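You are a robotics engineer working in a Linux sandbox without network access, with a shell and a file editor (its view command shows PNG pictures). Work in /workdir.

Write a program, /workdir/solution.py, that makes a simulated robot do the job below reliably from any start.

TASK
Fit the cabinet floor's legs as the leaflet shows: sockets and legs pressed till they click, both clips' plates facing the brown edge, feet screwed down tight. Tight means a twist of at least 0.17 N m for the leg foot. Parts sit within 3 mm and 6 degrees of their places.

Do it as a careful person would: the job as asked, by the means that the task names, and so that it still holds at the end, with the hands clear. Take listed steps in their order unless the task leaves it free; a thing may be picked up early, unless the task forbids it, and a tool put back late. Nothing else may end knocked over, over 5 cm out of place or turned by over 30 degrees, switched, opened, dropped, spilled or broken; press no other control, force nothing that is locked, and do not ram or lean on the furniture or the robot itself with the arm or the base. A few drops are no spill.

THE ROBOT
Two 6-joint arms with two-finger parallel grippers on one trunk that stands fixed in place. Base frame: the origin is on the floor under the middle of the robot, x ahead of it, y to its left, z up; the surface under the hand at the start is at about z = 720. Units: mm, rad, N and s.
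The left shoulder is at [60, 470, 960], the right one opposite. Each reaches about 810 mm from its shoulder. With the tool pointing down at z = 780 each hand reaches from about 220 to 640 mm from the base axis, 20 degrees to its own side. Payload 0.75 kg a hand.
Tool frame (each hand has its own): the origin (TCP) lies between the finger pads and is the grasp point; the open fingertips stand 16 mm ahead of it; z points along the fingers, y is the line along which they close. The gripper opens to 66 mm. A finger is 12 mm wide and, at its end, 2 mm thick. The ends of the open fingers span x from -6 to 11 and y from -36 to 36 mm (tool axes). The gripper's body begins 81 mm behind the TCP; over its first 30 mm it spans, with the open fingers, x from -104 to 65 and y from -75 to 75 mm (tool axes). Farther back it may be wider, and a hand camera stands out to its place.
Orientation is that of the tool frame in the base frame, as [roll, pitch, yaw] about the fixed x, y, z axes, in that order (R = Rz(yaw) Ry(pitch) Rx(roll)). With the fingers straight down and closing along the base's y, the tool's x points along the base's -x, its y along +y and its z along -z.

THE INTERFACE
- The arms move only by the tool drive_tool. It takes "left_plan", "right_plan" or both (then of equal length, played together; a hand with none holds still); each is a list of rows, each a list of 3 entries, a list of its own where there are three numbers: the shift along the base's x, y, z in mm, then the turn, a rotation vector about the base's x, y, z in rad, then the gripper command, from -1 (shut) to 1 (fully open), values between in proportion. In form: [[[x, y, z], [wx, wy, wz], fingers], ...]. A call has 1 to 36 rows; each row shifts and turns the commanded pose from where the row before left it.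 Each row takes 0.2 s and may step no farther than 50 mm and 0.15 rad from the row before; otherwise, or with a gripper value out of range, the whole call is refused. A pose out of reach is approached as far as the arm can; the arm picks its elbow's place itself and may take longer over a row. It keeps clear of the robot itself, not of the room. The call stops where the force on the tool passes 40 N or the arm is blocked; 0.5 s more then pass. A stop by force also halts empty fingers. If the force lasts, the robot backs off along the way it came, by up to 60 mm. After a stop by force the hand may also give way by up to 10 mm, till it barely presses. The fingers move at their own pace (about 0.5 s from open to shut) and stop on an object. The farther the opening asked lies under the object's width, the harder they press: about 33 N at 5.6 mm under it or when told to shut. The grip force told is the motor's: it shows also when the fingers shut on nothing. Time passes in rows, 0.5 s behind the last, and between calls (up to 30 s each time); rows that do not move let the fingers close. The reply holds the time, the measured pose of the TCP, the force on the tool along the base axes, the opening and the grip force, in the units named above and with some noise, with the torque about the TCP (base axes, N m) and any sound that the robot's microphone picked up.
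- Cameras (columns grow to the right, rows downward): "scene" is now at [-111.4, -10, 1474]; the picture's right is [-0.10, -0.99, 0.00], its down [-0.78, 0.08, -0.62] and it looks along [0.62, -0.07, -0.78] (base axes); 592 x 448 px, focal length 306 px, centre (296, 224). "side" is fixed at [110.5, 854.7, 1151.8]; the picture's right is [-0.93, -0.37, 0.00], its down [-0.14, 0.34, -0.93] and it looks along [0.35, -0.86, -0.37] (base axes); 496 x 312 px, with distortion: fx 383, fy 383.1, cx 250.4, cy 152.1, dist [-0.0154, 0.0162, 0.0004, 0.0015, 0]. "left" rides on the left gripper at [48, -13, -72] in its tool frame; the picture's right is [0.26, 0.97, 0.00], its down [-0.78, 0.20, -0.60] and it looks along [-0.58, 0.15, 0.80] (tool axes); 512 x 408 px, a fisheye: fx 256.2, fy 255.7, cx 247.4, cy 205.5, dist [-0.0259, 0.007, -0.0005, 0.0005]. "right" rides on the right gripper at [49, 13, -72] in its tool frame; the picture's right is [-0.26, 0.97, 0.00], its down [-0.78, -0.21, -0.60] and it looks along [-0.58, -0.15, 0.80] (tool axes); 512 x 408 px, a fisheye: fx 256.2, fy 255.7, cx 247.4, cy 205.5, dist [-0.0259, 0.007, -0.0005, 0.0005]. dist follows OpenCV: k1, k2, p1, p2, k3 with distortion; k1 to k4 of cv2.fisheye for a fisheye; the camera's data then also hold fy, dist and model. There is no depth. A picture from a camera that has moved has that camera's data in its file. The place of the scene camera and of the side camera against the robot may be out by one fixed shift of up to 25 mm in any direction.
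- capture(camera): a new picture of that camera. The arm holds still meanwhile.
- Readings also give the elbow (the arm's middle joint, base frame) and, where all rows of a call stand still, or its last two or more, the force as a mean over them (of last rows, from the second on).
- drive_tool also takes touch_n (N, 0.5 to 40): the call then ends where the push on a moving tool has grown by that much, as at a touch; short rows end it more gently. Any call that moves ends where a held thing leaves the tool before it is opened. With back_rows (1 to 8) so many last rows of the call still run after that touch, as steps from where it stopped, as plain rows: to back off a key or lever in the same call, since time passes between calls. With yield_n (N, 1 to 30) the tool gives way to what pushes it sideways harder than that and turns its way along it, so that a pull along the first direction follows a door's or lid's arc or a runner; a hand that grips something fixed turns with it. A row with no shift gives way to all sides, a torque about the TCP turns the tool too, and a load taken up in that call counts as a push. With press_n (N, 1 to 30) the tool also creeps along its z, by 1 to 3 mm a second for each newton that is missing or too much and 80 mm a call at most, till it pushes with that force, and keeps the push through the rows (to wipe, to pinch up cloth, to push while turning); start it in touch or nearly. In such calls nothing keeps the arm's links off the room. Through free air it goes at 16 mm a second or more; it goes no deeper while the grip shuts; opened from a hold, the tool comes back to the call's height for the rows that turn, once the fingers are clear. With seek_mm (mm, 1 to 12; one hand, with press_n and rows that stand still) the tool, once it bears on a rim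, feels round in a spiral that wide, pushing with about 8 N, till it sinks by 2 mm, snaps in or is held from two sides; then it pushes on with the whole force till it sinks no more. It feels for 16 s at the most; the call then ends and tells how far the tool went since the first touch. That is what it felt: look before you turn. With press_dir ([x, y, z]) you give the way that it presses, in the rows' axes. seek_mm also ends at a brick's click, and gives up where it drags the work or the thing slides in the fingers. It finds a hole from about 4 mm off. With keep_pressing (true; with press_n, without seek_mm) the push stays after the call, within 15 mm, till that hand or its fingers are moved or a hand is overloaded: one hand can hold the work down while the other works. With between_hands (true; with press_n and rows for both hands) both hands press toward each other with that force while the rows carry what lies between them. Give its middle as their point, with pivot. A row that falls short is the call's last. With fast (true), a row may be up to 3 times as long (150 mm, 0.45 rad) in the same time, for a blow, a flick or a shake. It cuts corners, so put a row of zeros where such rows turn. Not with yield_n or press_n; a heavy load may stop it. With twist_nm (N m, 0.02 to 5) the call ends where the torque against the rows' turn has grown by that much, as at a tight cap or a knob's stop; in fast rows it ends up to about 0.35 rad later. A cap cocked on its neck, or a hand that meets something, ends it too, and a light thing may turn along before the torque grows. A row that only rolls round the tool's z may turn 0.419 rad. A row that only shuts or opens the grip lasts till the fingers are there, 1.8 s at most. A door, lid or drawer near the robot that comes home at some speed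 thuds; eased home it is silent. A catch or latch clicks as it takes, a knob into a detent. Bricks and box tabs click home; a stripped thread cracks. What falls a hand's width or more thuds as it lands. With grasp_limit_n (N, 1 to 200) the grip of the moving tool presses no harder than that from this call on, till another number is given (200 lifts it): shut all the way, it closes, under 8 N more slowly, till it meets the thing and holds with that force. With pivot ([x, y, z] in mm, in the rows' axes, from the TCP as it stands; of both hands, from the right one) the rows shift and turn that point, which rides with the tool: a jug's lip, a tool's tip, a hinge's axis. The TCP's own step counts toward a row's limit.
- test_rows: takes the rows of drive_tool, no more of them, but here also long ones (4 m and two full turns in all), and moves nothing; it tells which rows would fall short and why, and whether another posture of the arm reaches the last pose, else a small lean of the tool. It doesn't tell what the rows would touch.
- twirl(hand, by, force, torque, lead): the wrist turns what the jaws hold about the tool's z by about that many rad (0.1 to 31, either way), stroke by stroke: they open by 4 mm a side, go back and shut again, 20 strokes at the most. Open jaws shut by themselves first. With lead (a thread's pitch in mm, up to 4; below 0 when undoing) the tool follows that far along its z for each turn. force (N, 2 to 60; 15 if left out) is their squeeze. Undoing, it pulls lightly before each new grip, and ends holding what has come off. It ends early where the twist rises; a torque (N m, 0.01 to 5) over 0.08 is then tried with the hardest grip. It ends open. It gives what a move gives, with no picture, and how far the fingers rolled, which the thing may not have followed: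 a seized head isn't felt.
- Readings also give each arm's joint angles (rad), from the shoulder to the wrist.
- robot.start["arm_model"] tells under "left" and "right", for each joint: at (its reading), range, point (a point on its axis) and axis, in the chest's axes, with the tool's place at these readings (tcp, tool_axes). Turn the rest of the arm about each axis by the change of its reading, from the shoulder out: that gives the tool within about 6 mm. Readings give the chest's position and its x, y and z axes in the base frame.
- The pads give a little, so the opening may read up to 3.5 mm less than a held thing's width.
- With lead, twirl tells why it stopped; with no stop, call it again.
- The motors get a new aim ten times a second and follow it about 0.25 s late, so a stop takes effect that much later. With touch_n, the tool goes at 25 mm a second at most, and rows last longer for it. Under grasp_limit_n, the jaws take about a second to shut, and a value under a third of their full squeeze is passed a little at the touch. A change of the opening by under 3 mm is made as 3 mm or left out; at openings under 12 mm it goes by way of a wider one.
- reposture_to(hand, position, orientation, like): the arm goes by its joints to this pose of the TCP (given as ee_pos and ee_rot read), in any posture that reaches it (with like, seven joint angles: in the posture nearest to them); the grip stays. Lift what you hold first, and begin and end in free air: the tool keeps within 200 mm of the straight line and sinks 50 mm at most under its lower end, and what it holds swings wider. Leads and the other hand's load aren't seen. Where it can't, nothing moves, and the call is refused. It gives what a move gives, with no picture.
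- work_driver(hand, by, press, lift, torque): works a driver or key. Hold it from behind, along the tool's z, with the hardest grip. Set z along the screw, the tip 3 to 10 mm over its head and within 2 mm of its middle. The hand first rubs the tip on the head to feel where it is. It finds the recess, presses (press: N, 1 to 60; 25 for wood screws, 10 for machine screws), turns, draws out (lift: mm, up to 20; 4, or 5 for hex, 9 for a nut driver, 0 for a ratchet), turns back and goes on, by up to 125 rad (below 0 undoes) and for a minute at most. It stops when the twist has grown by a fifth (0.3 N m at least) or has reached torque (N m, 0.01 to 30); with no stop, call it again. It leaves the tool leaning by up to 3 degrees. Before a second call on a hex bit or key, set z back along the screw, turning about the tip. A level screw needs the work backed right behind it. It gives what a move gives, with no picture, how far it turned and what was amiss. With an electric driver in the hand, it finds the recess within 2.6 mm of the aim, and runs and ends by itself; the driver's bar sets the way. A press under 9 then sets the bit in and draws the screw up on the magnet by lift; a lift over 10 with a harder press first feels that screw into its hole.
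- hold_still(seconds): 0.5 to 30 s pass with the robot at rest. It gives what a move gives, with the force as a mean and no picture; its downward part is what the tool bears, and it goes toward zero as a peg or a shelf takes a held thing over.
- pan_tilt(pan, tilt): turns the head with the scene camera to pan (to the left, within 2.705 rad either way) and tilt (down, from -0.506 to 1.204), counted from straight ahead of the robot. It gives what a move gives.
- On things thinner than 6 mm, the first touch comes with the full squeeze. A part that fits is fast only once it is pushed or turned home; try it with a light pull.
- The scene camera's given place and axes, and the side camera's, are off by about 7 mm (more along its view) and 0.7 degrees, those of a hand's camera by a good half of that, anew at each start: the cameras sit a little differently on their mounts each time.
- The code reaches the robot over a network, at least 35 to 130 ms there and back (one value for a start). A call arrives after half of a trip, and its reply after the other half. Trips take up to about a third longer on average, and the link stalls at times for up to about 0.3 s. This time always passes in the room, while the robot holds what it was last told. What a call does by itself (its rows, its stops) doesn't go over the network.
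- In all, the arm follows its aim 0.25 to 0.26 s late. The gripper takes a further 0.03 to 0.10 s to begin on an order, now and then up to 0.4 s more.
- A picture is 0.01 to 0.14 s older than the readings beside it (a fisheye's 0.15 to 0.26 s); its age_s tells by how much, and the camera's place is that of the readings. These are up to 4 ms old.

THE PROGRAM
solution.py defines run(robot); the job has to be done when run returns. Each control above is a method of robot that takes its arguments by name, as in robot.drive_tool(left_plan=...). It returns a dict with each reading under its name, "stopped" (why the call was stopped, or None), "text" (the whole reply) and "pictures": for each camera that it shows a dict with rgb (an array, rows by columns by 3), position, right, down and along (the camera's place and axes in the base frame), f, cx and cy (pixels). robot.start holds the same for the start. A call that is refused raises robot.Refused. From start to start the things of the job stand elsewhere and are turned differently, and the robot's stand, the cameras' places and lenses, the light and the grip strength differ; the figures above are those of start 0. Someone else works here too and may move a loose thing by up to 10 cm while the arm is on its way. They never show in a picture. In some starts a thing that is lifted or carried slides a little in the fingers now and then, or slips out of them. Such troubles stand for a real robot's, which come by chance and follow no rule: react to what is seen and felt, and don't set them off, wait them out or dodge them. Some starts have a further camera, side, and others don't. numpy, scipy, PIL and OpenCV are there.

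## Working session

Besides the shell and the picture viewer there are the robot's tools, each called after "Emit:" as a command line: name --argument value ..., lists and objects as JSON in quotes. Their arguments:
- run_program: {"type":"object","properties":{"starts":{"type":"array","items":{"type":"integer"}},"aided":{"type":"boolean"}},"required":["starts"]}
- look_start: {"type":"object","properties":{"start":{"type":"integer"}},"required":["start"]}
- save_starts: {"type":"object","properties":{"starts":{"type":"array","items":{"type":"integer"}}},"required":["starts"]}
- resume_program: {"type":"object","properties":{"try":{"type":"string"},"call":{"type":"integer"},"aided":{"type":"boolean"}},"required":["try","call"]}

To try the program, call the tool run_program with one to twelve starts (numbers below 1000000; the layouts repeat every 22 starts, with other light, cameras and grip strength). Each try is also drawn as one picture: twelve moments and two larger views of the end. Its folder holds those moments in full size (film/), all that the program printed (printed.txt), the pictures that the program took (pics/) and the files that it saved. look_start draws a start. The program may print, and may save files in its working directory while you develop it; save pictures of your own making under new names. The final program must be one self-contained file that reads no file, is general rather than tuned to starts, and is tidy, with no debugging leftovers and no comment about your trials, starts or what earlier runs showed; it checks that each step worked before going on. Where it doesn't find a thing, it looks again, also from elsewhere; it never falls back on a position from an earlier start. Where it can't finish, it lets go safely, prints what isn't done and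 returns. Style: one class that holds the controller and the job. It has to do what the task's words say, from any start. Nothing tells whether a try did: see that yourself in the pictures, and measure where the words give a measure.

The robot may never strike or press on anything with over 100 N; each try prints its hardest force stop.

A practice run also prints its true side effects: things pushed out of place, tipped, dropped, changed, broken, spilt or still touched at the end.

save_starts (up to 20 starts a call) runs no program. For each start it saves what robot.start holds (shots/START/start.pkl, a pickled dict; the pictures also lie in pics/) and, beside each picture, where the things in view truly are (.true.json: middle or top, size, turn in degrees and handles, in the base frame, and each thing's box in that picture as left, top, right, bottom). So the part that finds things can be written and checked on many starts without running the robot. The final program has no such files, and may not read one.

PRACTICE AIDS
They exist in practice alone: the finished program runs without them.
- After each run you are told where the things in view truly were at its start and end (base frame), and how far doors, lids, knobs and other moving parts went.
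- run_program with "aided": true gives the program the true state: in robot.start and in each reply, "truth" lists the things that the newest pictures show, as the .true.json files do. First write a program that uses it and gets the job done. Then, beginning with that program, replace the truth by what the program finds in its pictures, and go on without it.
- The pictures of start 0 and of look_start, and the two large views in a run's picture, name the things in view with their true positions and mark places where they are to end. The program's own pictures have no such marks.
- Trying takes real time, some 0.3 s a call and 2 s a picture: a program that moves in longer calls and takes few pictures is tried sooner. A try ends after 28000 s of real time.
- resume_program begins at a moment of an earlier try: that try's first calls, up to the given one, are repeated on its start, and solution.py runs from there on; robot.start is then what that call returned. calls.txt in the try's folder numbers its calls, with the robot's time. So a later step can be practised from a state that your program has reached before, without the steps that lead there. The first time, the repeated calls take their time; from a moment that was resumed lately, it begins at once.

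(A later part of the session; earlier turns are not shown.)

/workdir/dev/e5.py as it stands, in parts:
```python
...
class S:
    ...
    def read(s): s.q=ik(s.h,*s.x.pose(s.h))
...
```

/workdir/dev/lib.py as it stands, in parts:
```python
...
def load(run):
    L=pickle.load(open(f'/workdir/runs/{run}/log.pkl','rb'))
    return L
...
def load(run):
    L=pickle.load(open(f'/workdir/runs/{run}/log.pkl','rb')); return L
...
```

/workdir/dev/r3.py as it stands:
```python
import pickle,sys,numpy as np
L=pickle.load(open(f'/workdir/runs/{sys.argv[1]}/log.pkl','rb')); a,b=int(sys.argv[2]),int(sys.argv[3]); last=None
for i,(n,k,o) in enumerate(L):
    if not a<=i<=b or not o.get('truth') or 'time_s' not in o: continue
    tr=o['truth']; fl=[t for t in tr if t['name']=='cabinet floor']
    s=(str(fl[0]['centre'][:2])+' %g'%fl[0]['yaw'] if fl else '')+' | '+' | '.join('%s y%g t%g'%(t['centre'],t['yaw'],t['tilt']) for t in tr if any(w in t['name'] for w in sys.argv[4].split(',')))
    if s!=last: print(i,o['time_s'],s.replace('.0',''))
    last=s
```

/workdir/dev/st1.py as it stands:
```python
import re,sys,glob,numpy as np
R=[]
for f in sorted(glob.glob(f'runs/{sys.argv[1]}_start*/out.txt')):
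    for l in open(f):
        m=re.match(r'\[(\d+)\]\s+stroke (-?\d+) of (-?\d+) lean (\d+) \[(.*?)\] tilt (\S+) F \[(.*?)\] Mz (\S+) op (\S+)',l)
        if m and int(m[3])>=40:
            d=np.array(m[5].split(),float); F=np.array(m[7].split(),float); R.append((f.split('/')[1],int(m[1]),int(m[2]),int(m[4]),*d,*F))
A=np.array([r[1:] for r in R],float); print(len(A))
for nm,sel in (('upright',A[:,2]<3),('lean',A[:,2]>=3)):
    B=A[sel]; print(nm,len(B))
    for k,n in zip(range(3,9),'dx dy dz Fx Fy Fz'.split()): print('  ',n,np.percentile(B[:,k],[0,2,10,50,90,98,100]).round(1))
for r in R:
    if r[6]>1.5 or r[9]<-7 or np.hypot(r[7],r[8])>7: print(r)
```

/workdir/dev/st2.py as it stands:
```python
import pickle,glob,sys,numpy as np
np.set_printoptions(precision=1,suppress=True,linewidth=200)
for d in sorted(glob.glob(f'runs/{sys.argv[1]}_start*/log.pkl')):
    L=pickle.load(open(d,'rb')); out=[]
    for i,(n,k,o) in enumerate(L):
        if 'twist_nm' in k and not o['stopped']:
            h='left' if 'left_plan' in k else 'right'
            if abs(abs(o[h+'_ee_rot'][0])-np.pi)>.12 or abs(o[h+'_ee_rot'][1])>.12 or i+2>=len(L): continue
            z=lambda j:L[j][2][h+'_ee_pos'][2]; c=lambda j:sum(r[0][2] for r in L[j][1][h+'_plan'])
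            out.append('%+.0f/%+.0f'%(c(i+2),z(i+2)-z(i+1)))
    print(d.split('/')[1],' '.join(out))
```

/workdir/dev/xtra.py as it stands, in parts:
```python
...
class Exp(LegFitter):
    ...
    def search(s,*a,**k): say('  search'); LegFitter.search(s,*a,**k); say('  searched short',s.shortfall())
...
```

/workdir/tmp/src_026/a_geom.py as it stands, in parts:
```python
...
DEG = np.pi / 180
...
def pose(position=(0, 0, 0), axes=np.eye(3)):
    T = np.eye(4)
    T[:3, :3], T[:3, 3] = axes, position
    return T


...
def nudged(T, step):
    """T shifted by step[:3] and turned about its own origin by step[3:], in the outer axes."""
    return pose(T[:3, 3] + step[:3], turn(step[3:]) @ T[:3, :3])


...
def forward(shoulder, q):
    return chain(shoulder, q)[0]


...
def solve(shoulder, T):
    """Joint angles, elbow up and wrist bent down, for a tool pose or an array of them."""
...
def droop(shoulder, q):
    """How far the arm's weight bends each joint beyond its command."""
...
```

```bash
cd /workdir; python3 dev/st2.py 026 | cut -c1-220; echo; python3 dev/st2.py 027 | cut -c1-220; python3 dev/st1.py 026 | head -16; python3 dev/st1.py 027 | head -16; grep -h "push 16\|push 11" runs/027_start*/out.txt | python3 -c "
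import sys,re,numpy as np
A=[]
for l in sys.stdin:
    m=re.search(r'push (\d+) \[(.*?)\] F \[(.*?)\]',l); A.append([int(m[1]),*map(float,m[3].split())])
A=np.array(A)
for f in (11,16):
    B=A[A[:,0]==f]; print(f,len(B),'lat',np.percentile(np.hypot(B[:,1],B[:,2]),[10,50,90,100]).round(1),'z',np.percentile(B[:,3],[0,10,50,90,100]))
"
```

```text
026_start22 -8/-1 +10/+7 -7/+1 +4/+2 +4/-2 -1/+4 +0/+0 +14/-2 +0/-0 -5/+2 +12/+6 +11/+6 -6/-4 +10/+4 +0/+0 -7/+0 +10/+1 +2/+10 +19/+5 -5/+3 +10/+0 +16/+9 +0/+2 +1/-2
026_start24 +3/+0 +2/+2 +9/+2 +3/+4 -5/+4 +5/+2 +0/+0 +6/+4 +1/-2 +1/+8 +21/+10 +6/+2 +1/+0 +0/-0 +13/+1
026_start25 +1/+1 +4/-2 +3/+1 +5/+4 +4/-4 +13/+2 +0/-0 +16/+7 +10/+1 +9/+2 +0/+0 +12/+3 +4/+3 +1/+0 +0/+0 +0/+1
026_start26 +16/+6 +14/+2 +5/+2 +17/+8 +10/+0 +9/+3 +0/+0 +1/-3 -9/-6 +13/+6 +14/+3 +13/-1 +2/+10 +5/+4 +0/+0 +2/-10 +9/+3 +10/+1 +8/+2 +1/+2 -5/+1 +8/+2 +0/-0 +8/+1
026_start27 
026_start28 +1/+5 -9/-6 +14/+12 -8/-13 -9/-13 +13/+0 +0/+0 -7/+0 -8/+2 +9/-0 +12/+1 +1/+1 +3/+0 +0/+0
026_start29 +10/+4 +1/+4 -6/+0 +1/+3 +3/-2 +1/+3 +0/-1 +6/+3 +6/+7 +7/+6 +5/+5 -9/-8 -15/-10 -8/+6 +0/-0 +5/+2 +8/-1 +11/+1 +10/+1 +1/+2 +11/+2 +1/+1 +0/-2 +6/+5
026_start30 +5/+1 +11/+1 +14/+5 +10/+1 +5/-0 +15/+8 +0/-0 +1/-10 +1/+3 +13/+7 -4/+0 +4/+3 +13/+6 +8/+0 +0/+0 +5/+5 +13/+1 +0/+6 +2/+1 +0/+1 +9/+0 +0/+0
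026_start31 +4/+7 -7/-7 -6/+5 -5/+3 +12/+2 +11/+3 +0/-1 +16/+6 +4/+0 +4/-1 -1/-8 +13/+17 -8/+4 +4/+0 +0/-0 +3/+1
026_start32 
026_start34 +12/-1 +2/+5 +10/+4 +10/+2 +12/+4 +5/+3 +0/+0 -5/+3 +13/+2 +0/-4 +12/+4 +10/-1 +2/+2 +0/+0 +12/+7
026_start42 +5/+8 +9/+8 +4/+2 +15/+4 +13/-2 +2/+7 +0/-4 +21/+9

027_start49 +1/-5 +5/+12 +0/+2 +0/-4 +1/+9 +0/-9 +8/-0 +0/+3 +1/+1 +1/-0 +4/+0 -1/+0 +0/+4 -0/+0 +9/+1 -0/-0 -0/-1 -0/-1 -0/-0 -0/+2 -0/+1 +1/+3 +0/+0
027_start50 -0/-2 -0/+4 -0/+2 -0/+4 -0/-1 +0/+9 +8/+0 +0/+3 +0/-3 +0/-1 -0/-0 -0/-1 +0/-1 -0/+0 +7/+0 -0/-2
027_start52 +2/+5 -2/-1 -0/-3 +0/+9 -0/-1 -0/+6 +8/-1 -0/-4 +0/+1 +0/-1 +0/-2 -0/+0 -0/+0 -0/+3 +6/-0 -0/+2 -0/-2 +0/+1 -0/+6 -0/-2 +3/+6 -0/-0 +8/-1 -0/+2
027_start53 +0/-1 +0/+0 +0/+1 -0/+0 +0/-1 -0/-2 +7/+0 -0/+1 +0/+1 +0/-1 -0/-1 +0/-2 +2/+7 -0/+3 +8/+1 +0/+1
027_start54 -0/-2 +0/+7 -0/+2 +0/-2 +4/+2 +2/+2 +8/+0 -0/+3 +0/-0 -0/-2 +0/+1 -0/+5 -0/+1 -0/+2 -0/+0
027_start56 +0/-3 +0/+3 +0/+1 +1/+1 +0/+1 +1/+3 +8/+2 +0/+5 -0/-0 -0/+4 +1/+6 -0/+3 -0/-2 -0/-2 +8/+0 -0/-0
027_start57 +0/-4 +1/+7 -0/-2 -0/-0 -0/+2 +1/+9 +8/-2 -0/-7 -0/-2 -0/-2 -0/+0 +0/+5 +0/-0 +0/+6 +8/+1 -0/+4 -0/-0 -0/-1 -0/-0 -0/+3 -0/+2 -0/+2 +6/+0 -0/+3
027_start58 -0/+1 -0/-0 -0/+3 +0/+0 -0/+1 +1/+5 +6/-1 -0/+4 +0/-1 +0/-2 +1/+5 +0/-2 +1/+3 +1/+2 +0/+0 +0/+0 +0/+0 +0/+0 +0/+0 +0/+1 +0/+0 +7/-0 +0/+1
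027_start60 +0/+1 +0/+1 +0/+2 -0/+5 +0/-0 -0/-6 +8/+2 +0/+9 +0/+0 -0/+1 -0/-2 -0/+4 -0/+6 -0/+5 +7/-0 -0/+0
027_start61 -0/+0 -0/+0 -0/-0 -0/-1 -0/+0 +1/+2 +7/+1 +0/+2 -0/-5 +3/+13 -0/-5 +0/+2 +1/+7 -0/-6 +0/+0
027_start64 -0/-1 -0/+4 +1/-1 -0/+8 -1/-8 -0/+1 +0/-0
027_start65 -0/-4 +0/+0 -0/+10 -0/-6 +1/+8 -0/-0 +9/+0 +0/+3 -0/-0 -0/+2 -0/-3 -0/+1 -0/+1 -0/+0 +7/+0 -0/-0
387
upright 209
   dx [-3.8 -2.7 -1.4 -0.1  1.   1.7  2.6]
   dy [-3.7 -2.4 -1.3 -0.   1.   1.9  2.9]
   dz [-3.5 -2.2 -2.  -1.4  0.   0.1  9.8]
   Fx [-5.9 -4.3 -3.  -0.3  2.   3.7  4.5]
   Fy [-6.1 -4.6 -2.4 -0.1  2.1  3.6  5. ]
   Fz [-9.5 -7.9 -5.5  1.1  7.2  9.9 10.9]
lean 178
   dx [-2.7 -1.9 -1.1 -0.1  0.7  1.3  2.9]
   dy [-2.6 -1.9 -1.   0.1  1.   1.7  3.2]
   dz [-2.8 -2.6 -1.9 -1.   0.1  0.5  0.7]
   Fx [-8.6 -7.1 -5.9 -4.2 -1.6  1.   2.1]
   Fy [-5.6 -5.3 -4.7 -0.   2.8  3.6  4.9]
   Fz [-5.  -4.5 -3.2 -0.2  1.9  5.1  5.9]
('026_start22', 424, 179, 0, np.float64(-3.29), np.float64(-0.28), np.float64(-0.61), np.float64(-1.3), np.float64(-0.6), np.float64(-7.6))
486
upright 247
   dx [-4.4 -3.3 -1.5  0.   1.6  2.6  4. ]
   dy [-4.2 -2.1 -1.   0.2  2.   3.5  4.2]
   dz [-2.7 -2.2 -1.8 -1.1  0.   0.1  0.4]
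   Fx [-4.9 -3.3 -1.8  0.1  2.3  4.   5.5]
   Fy [-4.5 -3.  -2.  -0.3  1.4  2.8  3.8]
   Fz [-6.7 -4.4 -3.4  0.6  5.9  9.  11.2]
lean 239
   dx [-2.5 -1.7 -1.1 -0.1  0.9  1.5  2.7]
   dy [-2.6 -1.8 -1.1  0.   0.8  1.5  2.3]
   dz [-2.4 -2.2 -1.9 -0.8  0.1  0.5  0.8]
   Fx [-8.9 -7.7 -6.4 -4.5 -1.9  0.5  0.9]
   Fy [-7.2 -6.3 -5.4 -1.6  2.4  4.1  5. ]
   Fz [-5.5 -4.3 -3.1 -0.1  1.3  4.7  8.5]
('027_start49', 470, 90, 45, np.float64(0.25), np.float64(0.71), np.float64(-0.32), np.float64(-4.8), np.float64(-5.5), np.float64(0.6))
11 101 lat [ 0.8  2.3  5.4 10.2] z [ 5.7 10.3 13.2 15.7 23.9]
16 97 lat [1.3 3.5 6.7 9.7] z [ 9.8  14.58 17.3  20.06 26.2 ]
```

```bash
cd /workdir; cat > dev/cmd1.py <<'E'
# accumulate the commanded pose from the last stop on; print joint commands against readings
import pickle,sys,numpy as np
exec(open('/workdir/src/a_geom.py').read())
np.set_printoptions(precision=2,suppress=True,linewidth=200)
L=pickle.load(open(f'/workdir/runs/{sys.argv[1]}/log.pkl','rb')); a,b=int(sys.argv[2]),int(sys.argv[3]); h=sys.argv[4]
sh=np.round(np.add(L[0][2]['arm_model'][h]['point'][1],L[0][2]['chest position']))
def meas(o): return pose(o[h+'_ee_pos'],Rotation.from_euler('xyz',o[h+'_ee_rot']).as_matrix())
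C=meas(L[0][2]); q0=solve(sh,C); C=forward(sh,q0-droop(sh,q0))
for i,(n,k,o) in enumerate(L):
    if h+'_plan' not in k: continue
    for r in k[h+'_plan']: C=nudged(C,np.r_[r[0],r[1]])
    q=solve(sh,meas(o))
    if o['stopped'] or 'press_n' in k: C=forward(sh,q-droop(sh,q)*float(sys.argv[5]))
    c=solve(sh,C)
    if a<=i<=b: print(i,len(k[h+'_plan']),[x[:5] for x in k if 'plan' not in x],'STOP' if o['stopped'] else '','q',q/DEG,'lead',(c-q+droop(sh,q))/DEG,np.array(o[h+'_ft_force']))
E
python3 dev/cmd1.py 027_start57 712 745 left 1; python3 dev/cmd1.py 027_start57 769 781 left 1
```

```text
712 34 []  q [-36.35  16.2  101.34   0.2   62.08 -90.21] lead [ 0.02  0.59  0.15  0.08 -0.1   0.15] [-0.4  0.2  0.7]
713 6 []  q [-36.62  19.79 103.89   0.49  55.94 -90.78] lead [-0.12  0.37  0.48  0.22 -0.43  0.53] [ 0.  -0.4  1.5]
715 14 []  q [-36.27  19.64 103.93  -0.08  55.71 -89.49] lead [ 0.36  0.56  0.19 -0.37 -0.03  0.82] [ 1.2 -0.2  1.2]
716 1 ['grasp']  q [-36.01  19.7  103.99  -0.49  55.7  -89.34] lead [ 0.11  0.5   0.13  0.04 -0.03  0.67] [-0.2 -0.1  6. ]
717 33 ['twist']  q [-35.85  19.8  104.22  -0.98  55.5   91.07] lead [ 0.17  0.89 -0.63 -0.12  0.92  1.23] [-1.1  0.1  2.5]
718 5 []  q [-35.75  19.94 104.09  -1.17  56.08  91.62] lead [ 0.08  0.08 -0.69  0.17  0.53  0.55] [-0.5 -0.2 -0.9]
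719 34 []  q [-35.77  19.9  104.25  -0.99  55.5  -87.73] lead [ 0.08 -0.44  0.07 -0.07  0.11  0.33] [ 2.5 -1.5 -1. ]
721 1 ['grasp']  q [-35.76  19.88 104.28  -1.12  55.49 -87.82] lead [ 0.07 -0.42  0.04  0.07  0.12  0.42] [ 2.2 -1.   0.3]
722 33 ['twist']  q [-35.49  19.72 104.82  -1.15  54.47  91.88] lead [-0.07  0.57  0.06 -0.22  0.73  1.28] [ 1.4 -0.4  0.7]
723 5 []  q [-35.47  19.71 104.86  -1.48  55.1   92.6 ] lead [ 0.05 -0.11 -0.3   0.16  0.31  0.44] [-0.3 -0.6 -1. ]
724 34 []  q [-35.52  19.55 105.43  -1.1   54.29 -86.66] lead [-0.05 -0.54  0.12 -0.12  0.03  0.57] [ 2.8 -1.5 -0.1]
726 14 []  q [-35.93  19.1  104.95  -0.84  55.47 -88.95] lead [ 0.34  0.66  0.11 -0.33 -0.12  0.8 ] [-0.3 -1.3  2.1]
727 14 []  q [-35.7   19.79 104.38  -0.98  55.12 -89.04] lead [ 0.33  0.58  0.13 -0.2   0.11  0.88] [ 0.8 -0.9  2. ]
728 1 ['grasp']  q [-35.52  20.   104.43  -1.12  55.26 -88.78] lead [ 0.16  0.37  0.07 -0.06 -0.04  0.62] [-0.1  0.2  6.3]
729 33 ['twist']  q [-35.45  19.96 104.68  -1.12  55.04  90.47] lead [-0.25  0.42 -0.25  0.12  1.07  1.12] [ 3.1 -1.9  0.4]
730 5 []  q [-35.64  19.94 104.65  -1.18  55.74  90.82] lead [-0.12 -0.23 -0.55  0.17  0.57  0.64] [ 2.  -0.6 -0.2]
731 34 []  q [-35.74  19.78 104.95  -1.45  55.52 -87.21] lead [ 0.   -0.56 -0.07  0.25  0.1  -0.08] [ 2.  -1.7 -0.6]
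733 14 []  q [-35.42  19.01 104.83  -1.62  54.88 -88.81] lead [ 0.17  0.67  0.16  0.06 -0.09  0.71] [0.  0.1 1.8]
734 14 []  q [-35.45  19.66 104.88  -1.48  54.76 -88.5 ] lead [ 0.35  0.65  0.05 -0.08  0.04  0.89] [0.1 0.2 0.8]
735 14 []  q [-35.13  19.5  104.96  -1.62  54.85 -88.22] lead [ 0.18  0.87 -0.12 -0.04  0.06  0.79] [-0.1  0.2  1. ]
736 14 []  q [-35.24  19.93 104.46  -1.54  55.26 -88.54] lead [ 0.21  0.6   0.26 -0.13 -0.31  1.1 ] [-0.7  0.2  2.2]
737 1 ['grasp']  q [-35.16  19.9  104.56  -1.69  55.08 -88.1 ] lead [ 0.13  0.64  0.16  0.02 -0.14  0.65] [ 1.  -0.9  6.2]
738 33 ['twist']  q [-34.91  19.98 104.52  -1.95  55.47  90.56] lead [-0.09  0.71 -0.87 -0.09  1.16  1.59] [ 0.1  0.1 -4. ]
739 5 []  q [-34.93  19.92 104.45  -1.8   56.02  91.19] lead [ 0.04  0.1  -1.14 -0.15  0.8   0.84] [-1.5  0.2 -1.7]
740 34 []  q [-34.99  19.87 103.93  -2.22  56.91 -86.16] lead [ 0.08 -0.05 -0.27  0.36 -0.26  0.42] [-0.6 -0.4 -0.7]
742 14 []  q [-34.87  19.7  104.66  -1.98  54.67 -88.16] lead [ 0.15  0.64 -0.02  0.16 -0.12  1.06] [-0.4  0.2  0.8]
743 14 []  q [-34.83  19.72 104.81  -1.98  54.79 -87.88] lead [ 0.12  0.72  0.02 -0.06 -0.12  1.17] [ 1.1 -0.1  1. ]
744 14 []  q [-34.77  19.67 104.97  -2.62  54.71 -87.11] lead [ 0.04  0.85 -0.08  0.41 -0.03  0.53] [-0.3  0.   1.9]
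745 1 ['grasp']  q [-34.67  19.78 104.93  -2.61  54.76 -87.02] lead [-0.05  0.74 -0.03  0.4  -0.08  0.44] [ 0.5 -0.9  5.5]
769 14 []  q [-34.83  20.74 104.19  -2.1   55.03 -87.4 ] lead [ 0.25  0.95  0.08  0.15 -0.29  1.18] [-1.  -0.1  1.1]
770 1 ['grasp']  q [-34.78  20.74 104.24  -2.03  54.98 -87.62] lead [ 0.2   0.95  0.03  0.08 -0.23  1.41] [ 0.  -0.3  6.3]
771 36 ['twist'] STOP q [-34.75  20.74 104.25  -2.11  54.99 -83.31] lead [ 0.  0. -0.  0.  0.  0.] [-0.1 -1.2  2.5]
772 5 []  q [-34.76  20.7  104.29  -1.97  54.93 -84.95] lead [ 0.01  0.04 -0.04 -0.14  0.06  1.63] [ 0.  -0.5  0. ]
773 3 []  q [-34.72  20.68 104.32  -2.31  54.94 -90.21] lead [-0.03  0.05 -0.07  0.24  0.06  0.91] [ 1.6 -0.7 -0.5]
775 1 ['grasp']  q [-34.73  20.74 104.22  -2.17  55.09 -90.81] lead [-0.03 -0.    0.03  0.1  -0.09  1.51] [-0.4  0.6  1. ]
776 36 ['twist'] STOP q [-34.81  20.76 104.19  -2.02  55.13 -87.82] lead [ 0. -0. -0.  0.  0.  0.] [ 1.2 -0.7  0.1]
777 5 []  q [-34.81  20.78 104.15  -2.09  55.39 -89.22] lead [ 0.   -0.03  0.04  0.07 -0.26  1.4 ] [-0.8  1.1 -0.5]
778 3 []  q [-34.78  20.77 104.2   -2.11  55.1  -94.17] lead [-0.02 -0.01 -0.01  0.09  0.1   1.68] [ 0.   0.7 -0.1]
780 1 []  q [-34.81  20.77 104.2   -1.97  55.11 -94.27] lead [ 0.   -0.01 -0.01 -0.05  0.09  1.78] [ 1.3 -0.8 -0.3]
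781 7 []  q [-34.31  16.9  100.78  -2.16  63.36 -93.9 ] lead [-0.12 -1.12 -0.12  0.34 -0.23  1.28] [ 0.6  0.2 -1.7]
```

```bash
cd /workdir; awk -F'[][]' '$2>=660 && $2<=700' runs/027_start50/out.txt | cut -c1-200; python3 dev/cmd1.py 027_start50 676 692 left 1;python3 dev/cmd1.py 027_start50 676 692 right 1; python3 dev/r3.py 027_start50 676 692 foot
```

```text
[660]   floor 0.77 330 [-0.26  0.09 -0.55] [-0.11 -0.08 -0.15] 
[660]   foot height 2.6 score 0.53 shift [-0.22  0.39 -0.01]
[665]   home 5 [-1.89 -1.61 -3.4 ] 0.6 el 46
[667]   stroke 120 of 120 lean 35 [-0.18  0.36  0.06] tilt 0.7 F [-2.5 -3.   0.9] Mz 0.05 op 48.4 
[670]   floor 0.79 315 [-0.38  0.13 -0.79] [-0.13 -0.02 -0.11] 
[670]   foot height 1.6 score 0.51 shift [ 0.04  0.41 -0.26]
[672]   home 2 [ 0.01 -0.6   0.07] 0.3 el 45
[675]   stroke 119 of 120 lean 35 [-1.59  0.38  0.46] tilt 0.9 F [-1.2 -3.   0.7] Mz 0.09 op 48.8 
[678]   floor 0.76 320 [-1.1  -0.2  -0.48] [-0.04 -0.28 -0.32] 
[678]   foot height 0.5 score 0.53 shift [-1.2  -0.93  0.2 ]
[683]   home 5 [-0.81  0.33 -0.03] 0.3 el 47
[685]   stroke 64 of 120 lean 35 [0.24 1.17 0.36] tilt 0.5 F [-0.4 -0.3  3.1] Mz -0.25 op 48.6 STOP
[688]   floor 0.75 338 [-0.66  0.12 -0.89] [-0.21  0.02 -0.18] 
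[688]   foot height 0.1 score 0.53 shift [ 1.01  1.17 -0.29]
[689] SETBACK the right hand does not get to its mark
[691] == foot 3  real 2613 
[696]   floor 0.76 387 [-0.85  0.33 -0.68] [-0.05 -0.15 -0.22] 
[696]   foot height -0.0 score 0.66 shift [-1.14  0.76 -0.73]
676 5 []  q [ 45.79  56.38  45.99 -35.71  68.9   83.45] lead [ 0.39  1.34 -0.09 -0.37 -0.54  0.63] [-0.1 -0.3  0.4]
677 32 []  q [ 25.81  56.1   46.78  34.89  67.5  -78.35] lead [ 0.28  1.25  1.08  0.5  -1.85 -1.34] [-5.8 -2.9  0.7]
679 14 []  q [ 25.86  55.96  47.23  34.9   66.98 -79.15] lead [ 0.46  1.34  1.37  0.77 -1.56 -1.01] [-0.5 -0.4  1. ]
680 14 []  q [ 25.61  56.22  46.96  35.26  68.06 -78.73] lead [ 0.62  1.11  1.44  0.62 -2.09 -1.16] [-5.3 -1.3  0.2]
681 14 []  q [ 25.85  56.24  46.32  34.94  67.78 -78.61] lead [ 0.5   0.93  2.11  0.87 -2.12 -1.36] [-3.6 -0.9 -0.6]
682 14 []  q [ 25.73  55.89  46.87  35.31  67.69 -79.05] lead [ 0.57  1.15  1.94  0.64 -2.11 -1.05] [-0.7 -0.6  1.1]
683 14 []  q [ 25.81  55.88  47.27  35.26  67.52 -78.65] lead [ 0.51  1.25  1.59  0.6  -1.96 -1.31] [-2.8 -1.3  0.8]
684 1 ['grasp']  q [ 25.75  56.08  47.03  35.44  67.53 -78.56] lead [ 0.56  1.04  1.83  0.41 -1.97 -1.4 ] [1.7 0.  3.7]
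685 36 ['twist'] STOP q [37.16 41.4  75.66 -9.43 28.22 15.16] lead [ 0. -0. -0.  0.  0. -0.] [-0.4 -0.3  3.1]
686 5 []  q [37.17 41.42 75.57 -9.81 28.33 14.95] lead [-0.02 -0.02  0.09  0.38 -0.12  0.22] [-0.9 -0.2  0. ]
687 20 []  q [ 25.92  55.28  48.54  35.09  66.66 -80.16] lead [-0.3   1.44 -1.86 -0.01  1.12  1.17] [-5.8 -2.9  0. ]
689 14 []  q [ 25.06  56.43  43.29  35.64  69.65 -77.01] lead [ 0.75  2.01  0.66 -0.66 -0.29  0.02] [-1.1 -4.4 17.3]
690 1 []  q [ 24.96  56.4   43.36  35.95  69.52 -76.72] lead [ 0.84  2.04  0.59 -0.97 -0.16 -0.27] [1.5 1.4 1.6]
691 7 []  q [ 25.11  56.06  36.8   34.23  76.27 -72.51] lead [-0.07 -1.12 -0.92  0.09  0.32  1.22] [ 1.3  0.7 -1.6]
692 1 []  q [ 25.06  56.05  36.68  34.28  76.4  -72.59] lead [-0.02 -1.12 -0.8   0.04  0.19  1.29] [ 0.4  0.  -1.9]
676 1550.1 [500, 37] -92 | [371, 468, 747] y-159 t0 | [568, -106, 832] y101 t1 | [513, 525, 735] y90 t0 | [616, -440, 735] y-78 t0
685 1582.6 [500, 37] -92 | [371, 468, 747] y-159 t0 | [569, -105, 831] y39 t0 | [513, 525, 735] y90 t0 | [616, -440, 735] y-78 t0
689 1592.5 [500, 37] -92 | [371, 468, 747] y-159 t0 | [569, -104, 831] y39 t1 | [513, 525, 735] y90 t0 | [616, -440, 735] y-78 t0
690 1594.4 [500, 37] -92 | [371, 468, 747] y-159 t0 | [569, -105, 831] y39 t0 | [513, 525, 735] y90 t0 | [616, -440, 735] y-78 t0
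```

```bash
cd /workdir; cat src/f_plan.py src/e_stock.py
```

```text
    # ------------------------------------------------------------ planning

    def effort(self, arm, T, rise):
        """The cost of working at tool poses, from which the hand must also be able to back away and to rise."""
        backed, raised = T @ pose(-STAND_OFF * Z), shifted(T, rise * Z)
        lean, slant = np.arccos(np.clip(-T[..., 2, 2], -1, 1)), np.abs(T[..., 2, 1])
        cost = self.strain(arm, T) + (self.strain(arm, backed) + self.strain(arm, raised)) / 2
        return np.where((lean < 72 * DEG) & (slant < 0.72), cost + (lean / (55 * DEG)) ** 4 + (slant / 0.4) ** 2 + 3 * (slant > 0.55), np.inf)

    def tightness(self, obstacles, poses, width, leeway=0):
        """The cost of going in along the fingers to each of some tool poses, and the opening to do it with."""
        costs, openings = [], np.minimum(width + np.array([11, 7] if leeway else [18, 11]), FULL_OPENING)
        for opening, surcharge in zip(openings, (0, 1.5 if leeway else 0.5)):
            room = np.min([self.room(obstacles, poses @ pose(-back * Z), opening) for back in (0, 14, 32, STAND_OFF)], 0)
            costs.append(np.where(room > -1.5 - leeway, surcharge + 0.1 * np.maximum(4 - room, 0) ** 2, np.inf))
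        return np.min(costs, 0), openings[np.argmin(costs, 0)]

    def holds(self, arm, part, wanted):
        """The holds that an arm can take on a loose part, of those wanted, or the one that it has on the part it holds.

        A part that needs leeway may also be taken with the very tips of the fingers.
        """
        if part is arm.held:
            return Record(T=inverse(part.T)[None], width=[part.width], firm=[part.firm], cost=np.zeros(1), opening=[0])
        grasps, obstacles = part.kind.grasps, self.obstacles(without=part)
        if part.leeway and wanted is True:
            grasps = Record(T=np.r_[grasps.T, grasps.T @ pose(-6.5 * Z)], width=np.tile(grasps.width, 2),
                            firm=np.r_[grasps.firm, grasps.firm & False], cost=np.r_[grasps.cost, grasps.cost + 2])
        poses = part.T @ grasps.T
        cost, opening = np.where(wanted, grasps.cost + self.effort(arm, poses, 40), np.inf), np.zeros(len(poses))
        for miss in part.misses:
            cost += 3 * ((norm(poses[:, :3, 3] - miss[:3, 3]) < 20) & ((poses * miss)[:, :3, :3].sum((1, 2)) > 2.85))
        for width in set(grasps.width[np.isfinite(cost)]):
            chosen = np.isfinite(cost) & (grasps.width == width)
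            surcharge, opening[chosen] = self.tightness(obstacles, poses[chosen], width, part.leeway)
            cost[chosen] += surcharge
        keep = np.isfinite(cost)
        return Record(T=grasps.T[keep], width=grasps.width[keep], firm=grasps.firm[keep], cost=cost[keep], opening=opening[keep])

    def routes(self, arm, part, holds, goals, costs, limit=150):
        """Yields ways to bring a part to a goal, cheapest first. goals and costs have a row a goal and a column a hold."""
        obstacles, costs = self.obstacles(without=part), costs + holds.cost
        order = np.argsort(costs, axis=None)[:min(np.isfinite(costs).sum(), limit)]
        queue = [(costs.flat[k], k, False) for k in order]
        while queue:
            cost, k, checked = heapq.heappop(queue)
            row, column = np.unravel_index(k, costs.shape)
            if checked:
                yield Record(cost=cost, arm=arm, part=part, grasp=holds.T[column], width=holds.width[column],
                             firm=holds.firm[column], opening=holds.opening[column], goal=goals[row, column], row=row)
                continue
            cost += self.tightness(obstacles, (goals[row, column] @ holds.T[column])[None], holds.width[column])[0][0]
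            if np.isfinite(cost):
                heapq.heappush(queue, (cost, k, True))

    def fitting_costs(self, place, grasps, any_spin=False):
        """The poses in which a part fits a place, and the cost of setting it there with each of some grasps."""
        kind = place.kind
        goals = np.array([self.floor @ place.local @ spun(spin * DEG) for spin in (FINE_ROUND if any_spin else kind.fits)])
        goals = np.repeat(goals[:, None], len(grasps), 1)
        return goals, self.effort(place.arm, goals @ grasps, kind.entry + 15)

    def plan_fitting(self, part, place):
        """The best way to take a part straight to its place, or None."""
        middle, any_spin = apply(self.floor, place.local[:3, 3]), part.kind is SOCKET and not part.known
        if any(other is not part and norm(other.T[:2, 3] - middle[:2]) < 45 for other in self.loose):
            return None
        if part.kind is LEG and part.known < SURE and part.looks >= 2:
            return None
        grasps = part.kind.grasps
        holds = self.holds(place.arm, part, grasps.firm & np.isfinite(self.fitting_costs(place, grasps.T, any_spin)[1].min(0)))
        if not any(holds.firm):
            return None
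        goals, costs = self.fitting_costs(place, holds.T, any_spin)
        if any_spin:
            costs = costs + 2 * np.isinf(costs).mean(0) + 0.3 * np.isin(FINE_ROUND, SOCKET.fits, invert=True)[:, None]
        return next(self.routes(place.arm, part, holds, goals, costs), None)

    def plan_put(self, arm, part, place):
        """The best way to lay a part on the floor or the board so that it can then be fitted, or at least lies better; or None."""
        kind, holds = part.kind, self.holds(arm, part, True)
        if not len(holds.T):
            return None
        others = [other.T[:2, 3] for other in self.loose if other is not part]
        others += [apply(self.floor, other.local[:3, 3])[:2] for other in self.places if other.filled]
        spots = apply(self.floor, np.r_[FLOOR_SPOTS, BOARD_SPOTS[BOARD_SPOTS[:, 1] * arm.side > 0]])
        spots = [spot for spot in spots if all(norm(spot[:2] - other) > 80 for other in others)]
        tilt_now = angle_between((self.tool(arm) @ part.T if part is arm.held else part.T)[:3, 2], Z)
        level = np.array([spun(np.pi / 2 - heading_of(T[:, 1])) for T in holds.T])
        best = None
        for put, rest in kind.puts:
            any_spin = kind is SOCKET and (put > 0 or not part.known)
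            onward = kind.grasps.cost + self.fitting_costs(place, kind.grasps.T, any_spin)[1].min(0)
            usable = np.isfinite(onward) & kind.grasps.firm
            bases = np.array([pose(spot) @ spun(heading * DEG) for spot in spots for heading in FINE_ROUND]).reshape(-1, 4, 4)
            lying = bases @ resting(kind.skin, turn(rest * DEG * Y))
            onward = (self.effort(place.arm, lying[:, None] @ kind.grasps.T[usable], 40) + onward[usable]).min(1, initial=np.inf)
            onward = np.minimum(onward, 15 + rest / 20 if rest * DEG < tilt_now - 25 * DEG else np.inf)
            lying, bases, onward = (values[np.isfinite(onward)] for values in (lying, bases, onward))
            spins = [level, level @ spun(np.pi)] if put else [level * 0 + np.eye(4)]
            goals = np.concatenate([(bases @ resting(kind.skin, turn(put * DEG * Y)))[:, None] @ spin for spin in spins])
            extra = onward + ((put - rest) / 26) ** 2 + (self.floor[2, 3] - bases[:, 2, 3]) / 30
            costs = self.effort(arm, goals @ holds.T, 40) + np.tile(extra, len(spins))[:, None]
            tried = set()
            for route in self.routes(arm, part, holds, goals, costs, 400):
                row = route.row % len(bases)
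                if best and route.cost >= best.cost or len(tried) >= 8:
                    break
                if row not in tried and (onward[row] >= 15 or self.could_fit(part, lying[row], not any_spin, place)):
                    best = route
                tried.add(row)
        return best

    def could_fit(self, part, T, known, place):
        """Whether a part could be taken straight to its place if it lay at T."""
        loose, moved = self.loose, loose_part(part.kind, T, 1, known)
        self.loose = [other for other in loose if other is not part]
        route = self.plan_fitting(moved, place)
        self.loose = loose
        return route is not None

    def plan_next(self, place):
        """The best loose part for a place and the way to take it: straight there, or else by way of the floor."""
        parts = [part for part in self.loose if part.kind is place.kind]
        routes = [route for route in (self.plan_fitting(part, place) for part in parts) if route]
        if not routes or min(route.cost for route in routes) > 9:
            routes += filter(None, (self.plan_put(arm, part, place) for part in parts for arm in self.arms))
        if not routes and not all(part.leeway for part in parts):
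            for part in parts:
                part.leeway = 3
            return self.plan_next(place)
        return min(routes, key=lambda route: route.cost, default=None)

    # ------------------------------------------------------------ keeping track of the loose parts

    def take_stock(self, arm):
        """Takes a picture and brings the list of loose parts up to date with it."""
        view = self.look(arm)
        sheet = apply(self.leaflet.local, corners_of(self.leaflet.solid.low * [1, 1, 0], self.leaflet.solid.high))
        hide(view, apply(self.floor, np.r_[sheet, sheet * [1, 1, 0] + TABLE_LEVEL * Z]))
        for place in self.places:
            if place.filled:
                hide(view, apply(self.floor @ place.local, place.kind.skin[::3] * 1.15))
        maps = colour_maps(view, self.floor, np.median(arm.whites, 0))
        found = find_parts(view, self.floor, maps, {place.kind.name for place in self.places if not place.filled})
        self.loose = [part for part in self.loose if not is_gone(view, self.floor, maps, part)
                      or any(norm(part.T[:3, 3] - new.T[:3, 3]) < 25 for new in found)]
        for new in found:
            part = min(self.loose, key=lambda old: norm(old.T[:2, 3] - new.T[:2, 3]), default=None)
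            if part is None or norm(part.T[:2, 3] - new.T[:2, 3]) > 28:
                part = altered(new)
                self.loose.append(part)
            self.merge(part, new)
            if part.kind is LEG and new.kind is LEG and new.quality > 0.9:
                self.note_open_end(part, bore_evidence(view, new.T) * np.sign(new.T[:3, 2] @ part.T[:3, 2]))
        return view

    def merge(self, part, new):
        """Takes a new sight of a part over if it is the better one, keeping what is known of the way round it lies."""
        T = new.T
        if new.kind is CLIP and T[2, 2] < 0 or new.kind is LEG and T[:3, 2] @ part.T[:3, 2] < 0:
            T = T @ FLIP
        same = (new.kind is part.kind and norm(T[:3, 3] - part.T[:3, 3]) < 15
                and angle_between(T[:3, 2], part.T[:3, 2]) < 42 * DEG)
        if same and new.kind is not CLIP and (part.known or new.kind is not SOCKET):
            T = pose(T[:3, 3], swing(part.T[:3, 2], T[:3, 2]) @ part.T[:3, :3])
        if new.quality >= part.quality:
            part.kind, part.T, part.quality, part.known = new.kind, T, new.quality, part.known * same

    def note_open_end(self, leg, evidence):
        leg.known += evidence
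        if leg.known < 0:
            leg.T, leg.known = leg.T @ FLIP, -leg.known

    def look_at(self, target, distance, headings, leans=(0, -15, 15, 30, 45), along=None):
        """Takes stock from a view of a point, with the hand that is better placed for it."""
        for arm in sorted(self.arms, key=lambda arm: norm(arm.shoulder - target)):
            goal = self.vantage(arm, target, distance, np.array(headings), np.array(leans) * DEG, along)
            if goal is not None:
                self.park(self.other(arm))
                arm.grip = FULL_OPENING
                self.travel(arm, goal)
                return self.take_stock(arm)
        return None

    def examine(self, part, attempt):
        """Looks closely at a part, at a leg along its length, and from another side at each attempt."""
        if part.kind is LEG and abs(part.T[2, 2]) < 0.7:
            headings = heading_of(part.T[:, 2]) + attempt * np.pi + np.array(FINE_ROUND) * DEG
            self.look_at(part.T[:3, 3], 170, headings, (25, 35, 15), part.T[:3, 2])
        else:
            self.look_at(part.T[:3, 3], 180, (0, 1.2, -1.2)[attempt % 3] + np.array([0, 30, -30, 60, -60, 90, -90]) * DEG)

    def clear_doubts(self):
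        """Looks again at whatever was seen only poorly, and forgets it if it doesn't show."""
        for attempt in range(2):
            for part in list(self.loose):
                if part.quality < WELL_SEEN and self.is_loose(part):
                    self.examine(part, attempt)
        self.loose = [part for part in self.loose if part.quality > 0.7]

    def is_loose(self, part):
        return any(part is other for other in self.loose)

    def shortfall(self, kinds=KINDS):
        return sum(max(sum(place.kind is kind and not place.filled for place in self.places)
                       - sum(part.kind is kind for part in self.loose), 0) for kind in kinds)

    def search(self, kinds=KINDS, thorough=False):
        """Looks for missing parts: first where they were last seen, then over the whole table from two sets of views."""
        nearby = [(np.r_[point[:2], FLOOR_Z - 10], heading) for heading in (0, -1.2, 1.2) for point in self.last_seen]
        tours = [[(apply(self.floor, [x, y * side, -20]), heading * side * DEG) for side in (1, -1) for x, y, heading in spots]
                 for spots in SURVEYS]
        self.last_seen = []
        for tour in [nearby] + tours:
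            for target, heading in tour:
                if not thorough and not self.shortfall(kinds):
                    self.clear_doubts()
                    if not self.shortfall(kinds):
                        return
                self.look_at(target, 280, heading + np.array([0, 15, -15, 30, -30, 50, -50]) * DEG)
            if tour:
                self.clear_doubts()
                thorough = False
```

```bash
cd /workdir; mkdir -p tmp/src_027; cp src/*.py tmp/src_027/; grep -h "push.*snap" runs/02[467]_start*/out.txt | awk '{print $3}' | sort -n | uniq -c; grep -h "pop" runs/02[4-7]_start*/out.txt | head; grep -n "clicked" src/*.py dev/*.py | cut -c1-160; cat tmp/ed.py; grep -n "def grasp" -A14 src/c_parts.py
```

```text
      1 0
      8 6
      8 11
    107 16
    107 21
     38 26
      8 30
      7 34
      2 37
[774]   !! right None pop [-1.7 -0.6 -1.1]
[2200]   !! right None pop [0.2 0.  1. ]
src/d_control.py:73:                arm.held.clicked = True
src/g_job.py:39:                           clicked=False)
src/g_job.py:217:                if held.clicked or self.height_over(arm, seat) < -5 or self.push(arm, axes, force)['stopped']:
src/g_job.py:220:            if held.clicked:
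dev/xtra.py:39:            if a.held: a.held=Record(**{'firm':True,'looks':0,'leeway':0,'clicked':False,**vars(a.held)})
def sub(p,a,b,n=1):
    p='/workdir/'+p; s=open(p).read(); assert s.count(a)>=1,(p,a); assert n==0 or s.count(a)==n,(p,a,s.count(a)); open(p,'w').write(s.replace(a,b))
13:def grasp(height, spin, lean, pad=PAD):
14-    """The tool's pose in a part's frame, with a point of the pads at a height on the part's axis."""
15-    axes = pointing(spin, lean)
16-    return pose(height * Z - axes @ pad, axes)
17-
18-
19-def resting(skin, axes):
20-    """The pose in which a part with these axes touches a level surface at the origin."""
21-    return pose(-(skin @ axes[2]).min() * Z, axes)
22-
23-
24-def grip(width, height, leans, spins=FINE_ROUND, at=(0, 0), firm=True):
25-    """A spot by which the fingers can take a part. One that isn't firm serves only to move the part, not to fit it."""
26-    return [(pose([*at, 0]) @ grasp(height, spin * DEG, lean * DEG), width, lean, firm)
27-            for lean in sorted({*leans, *(-lean for lean in leans)}) for spin in spins]
```

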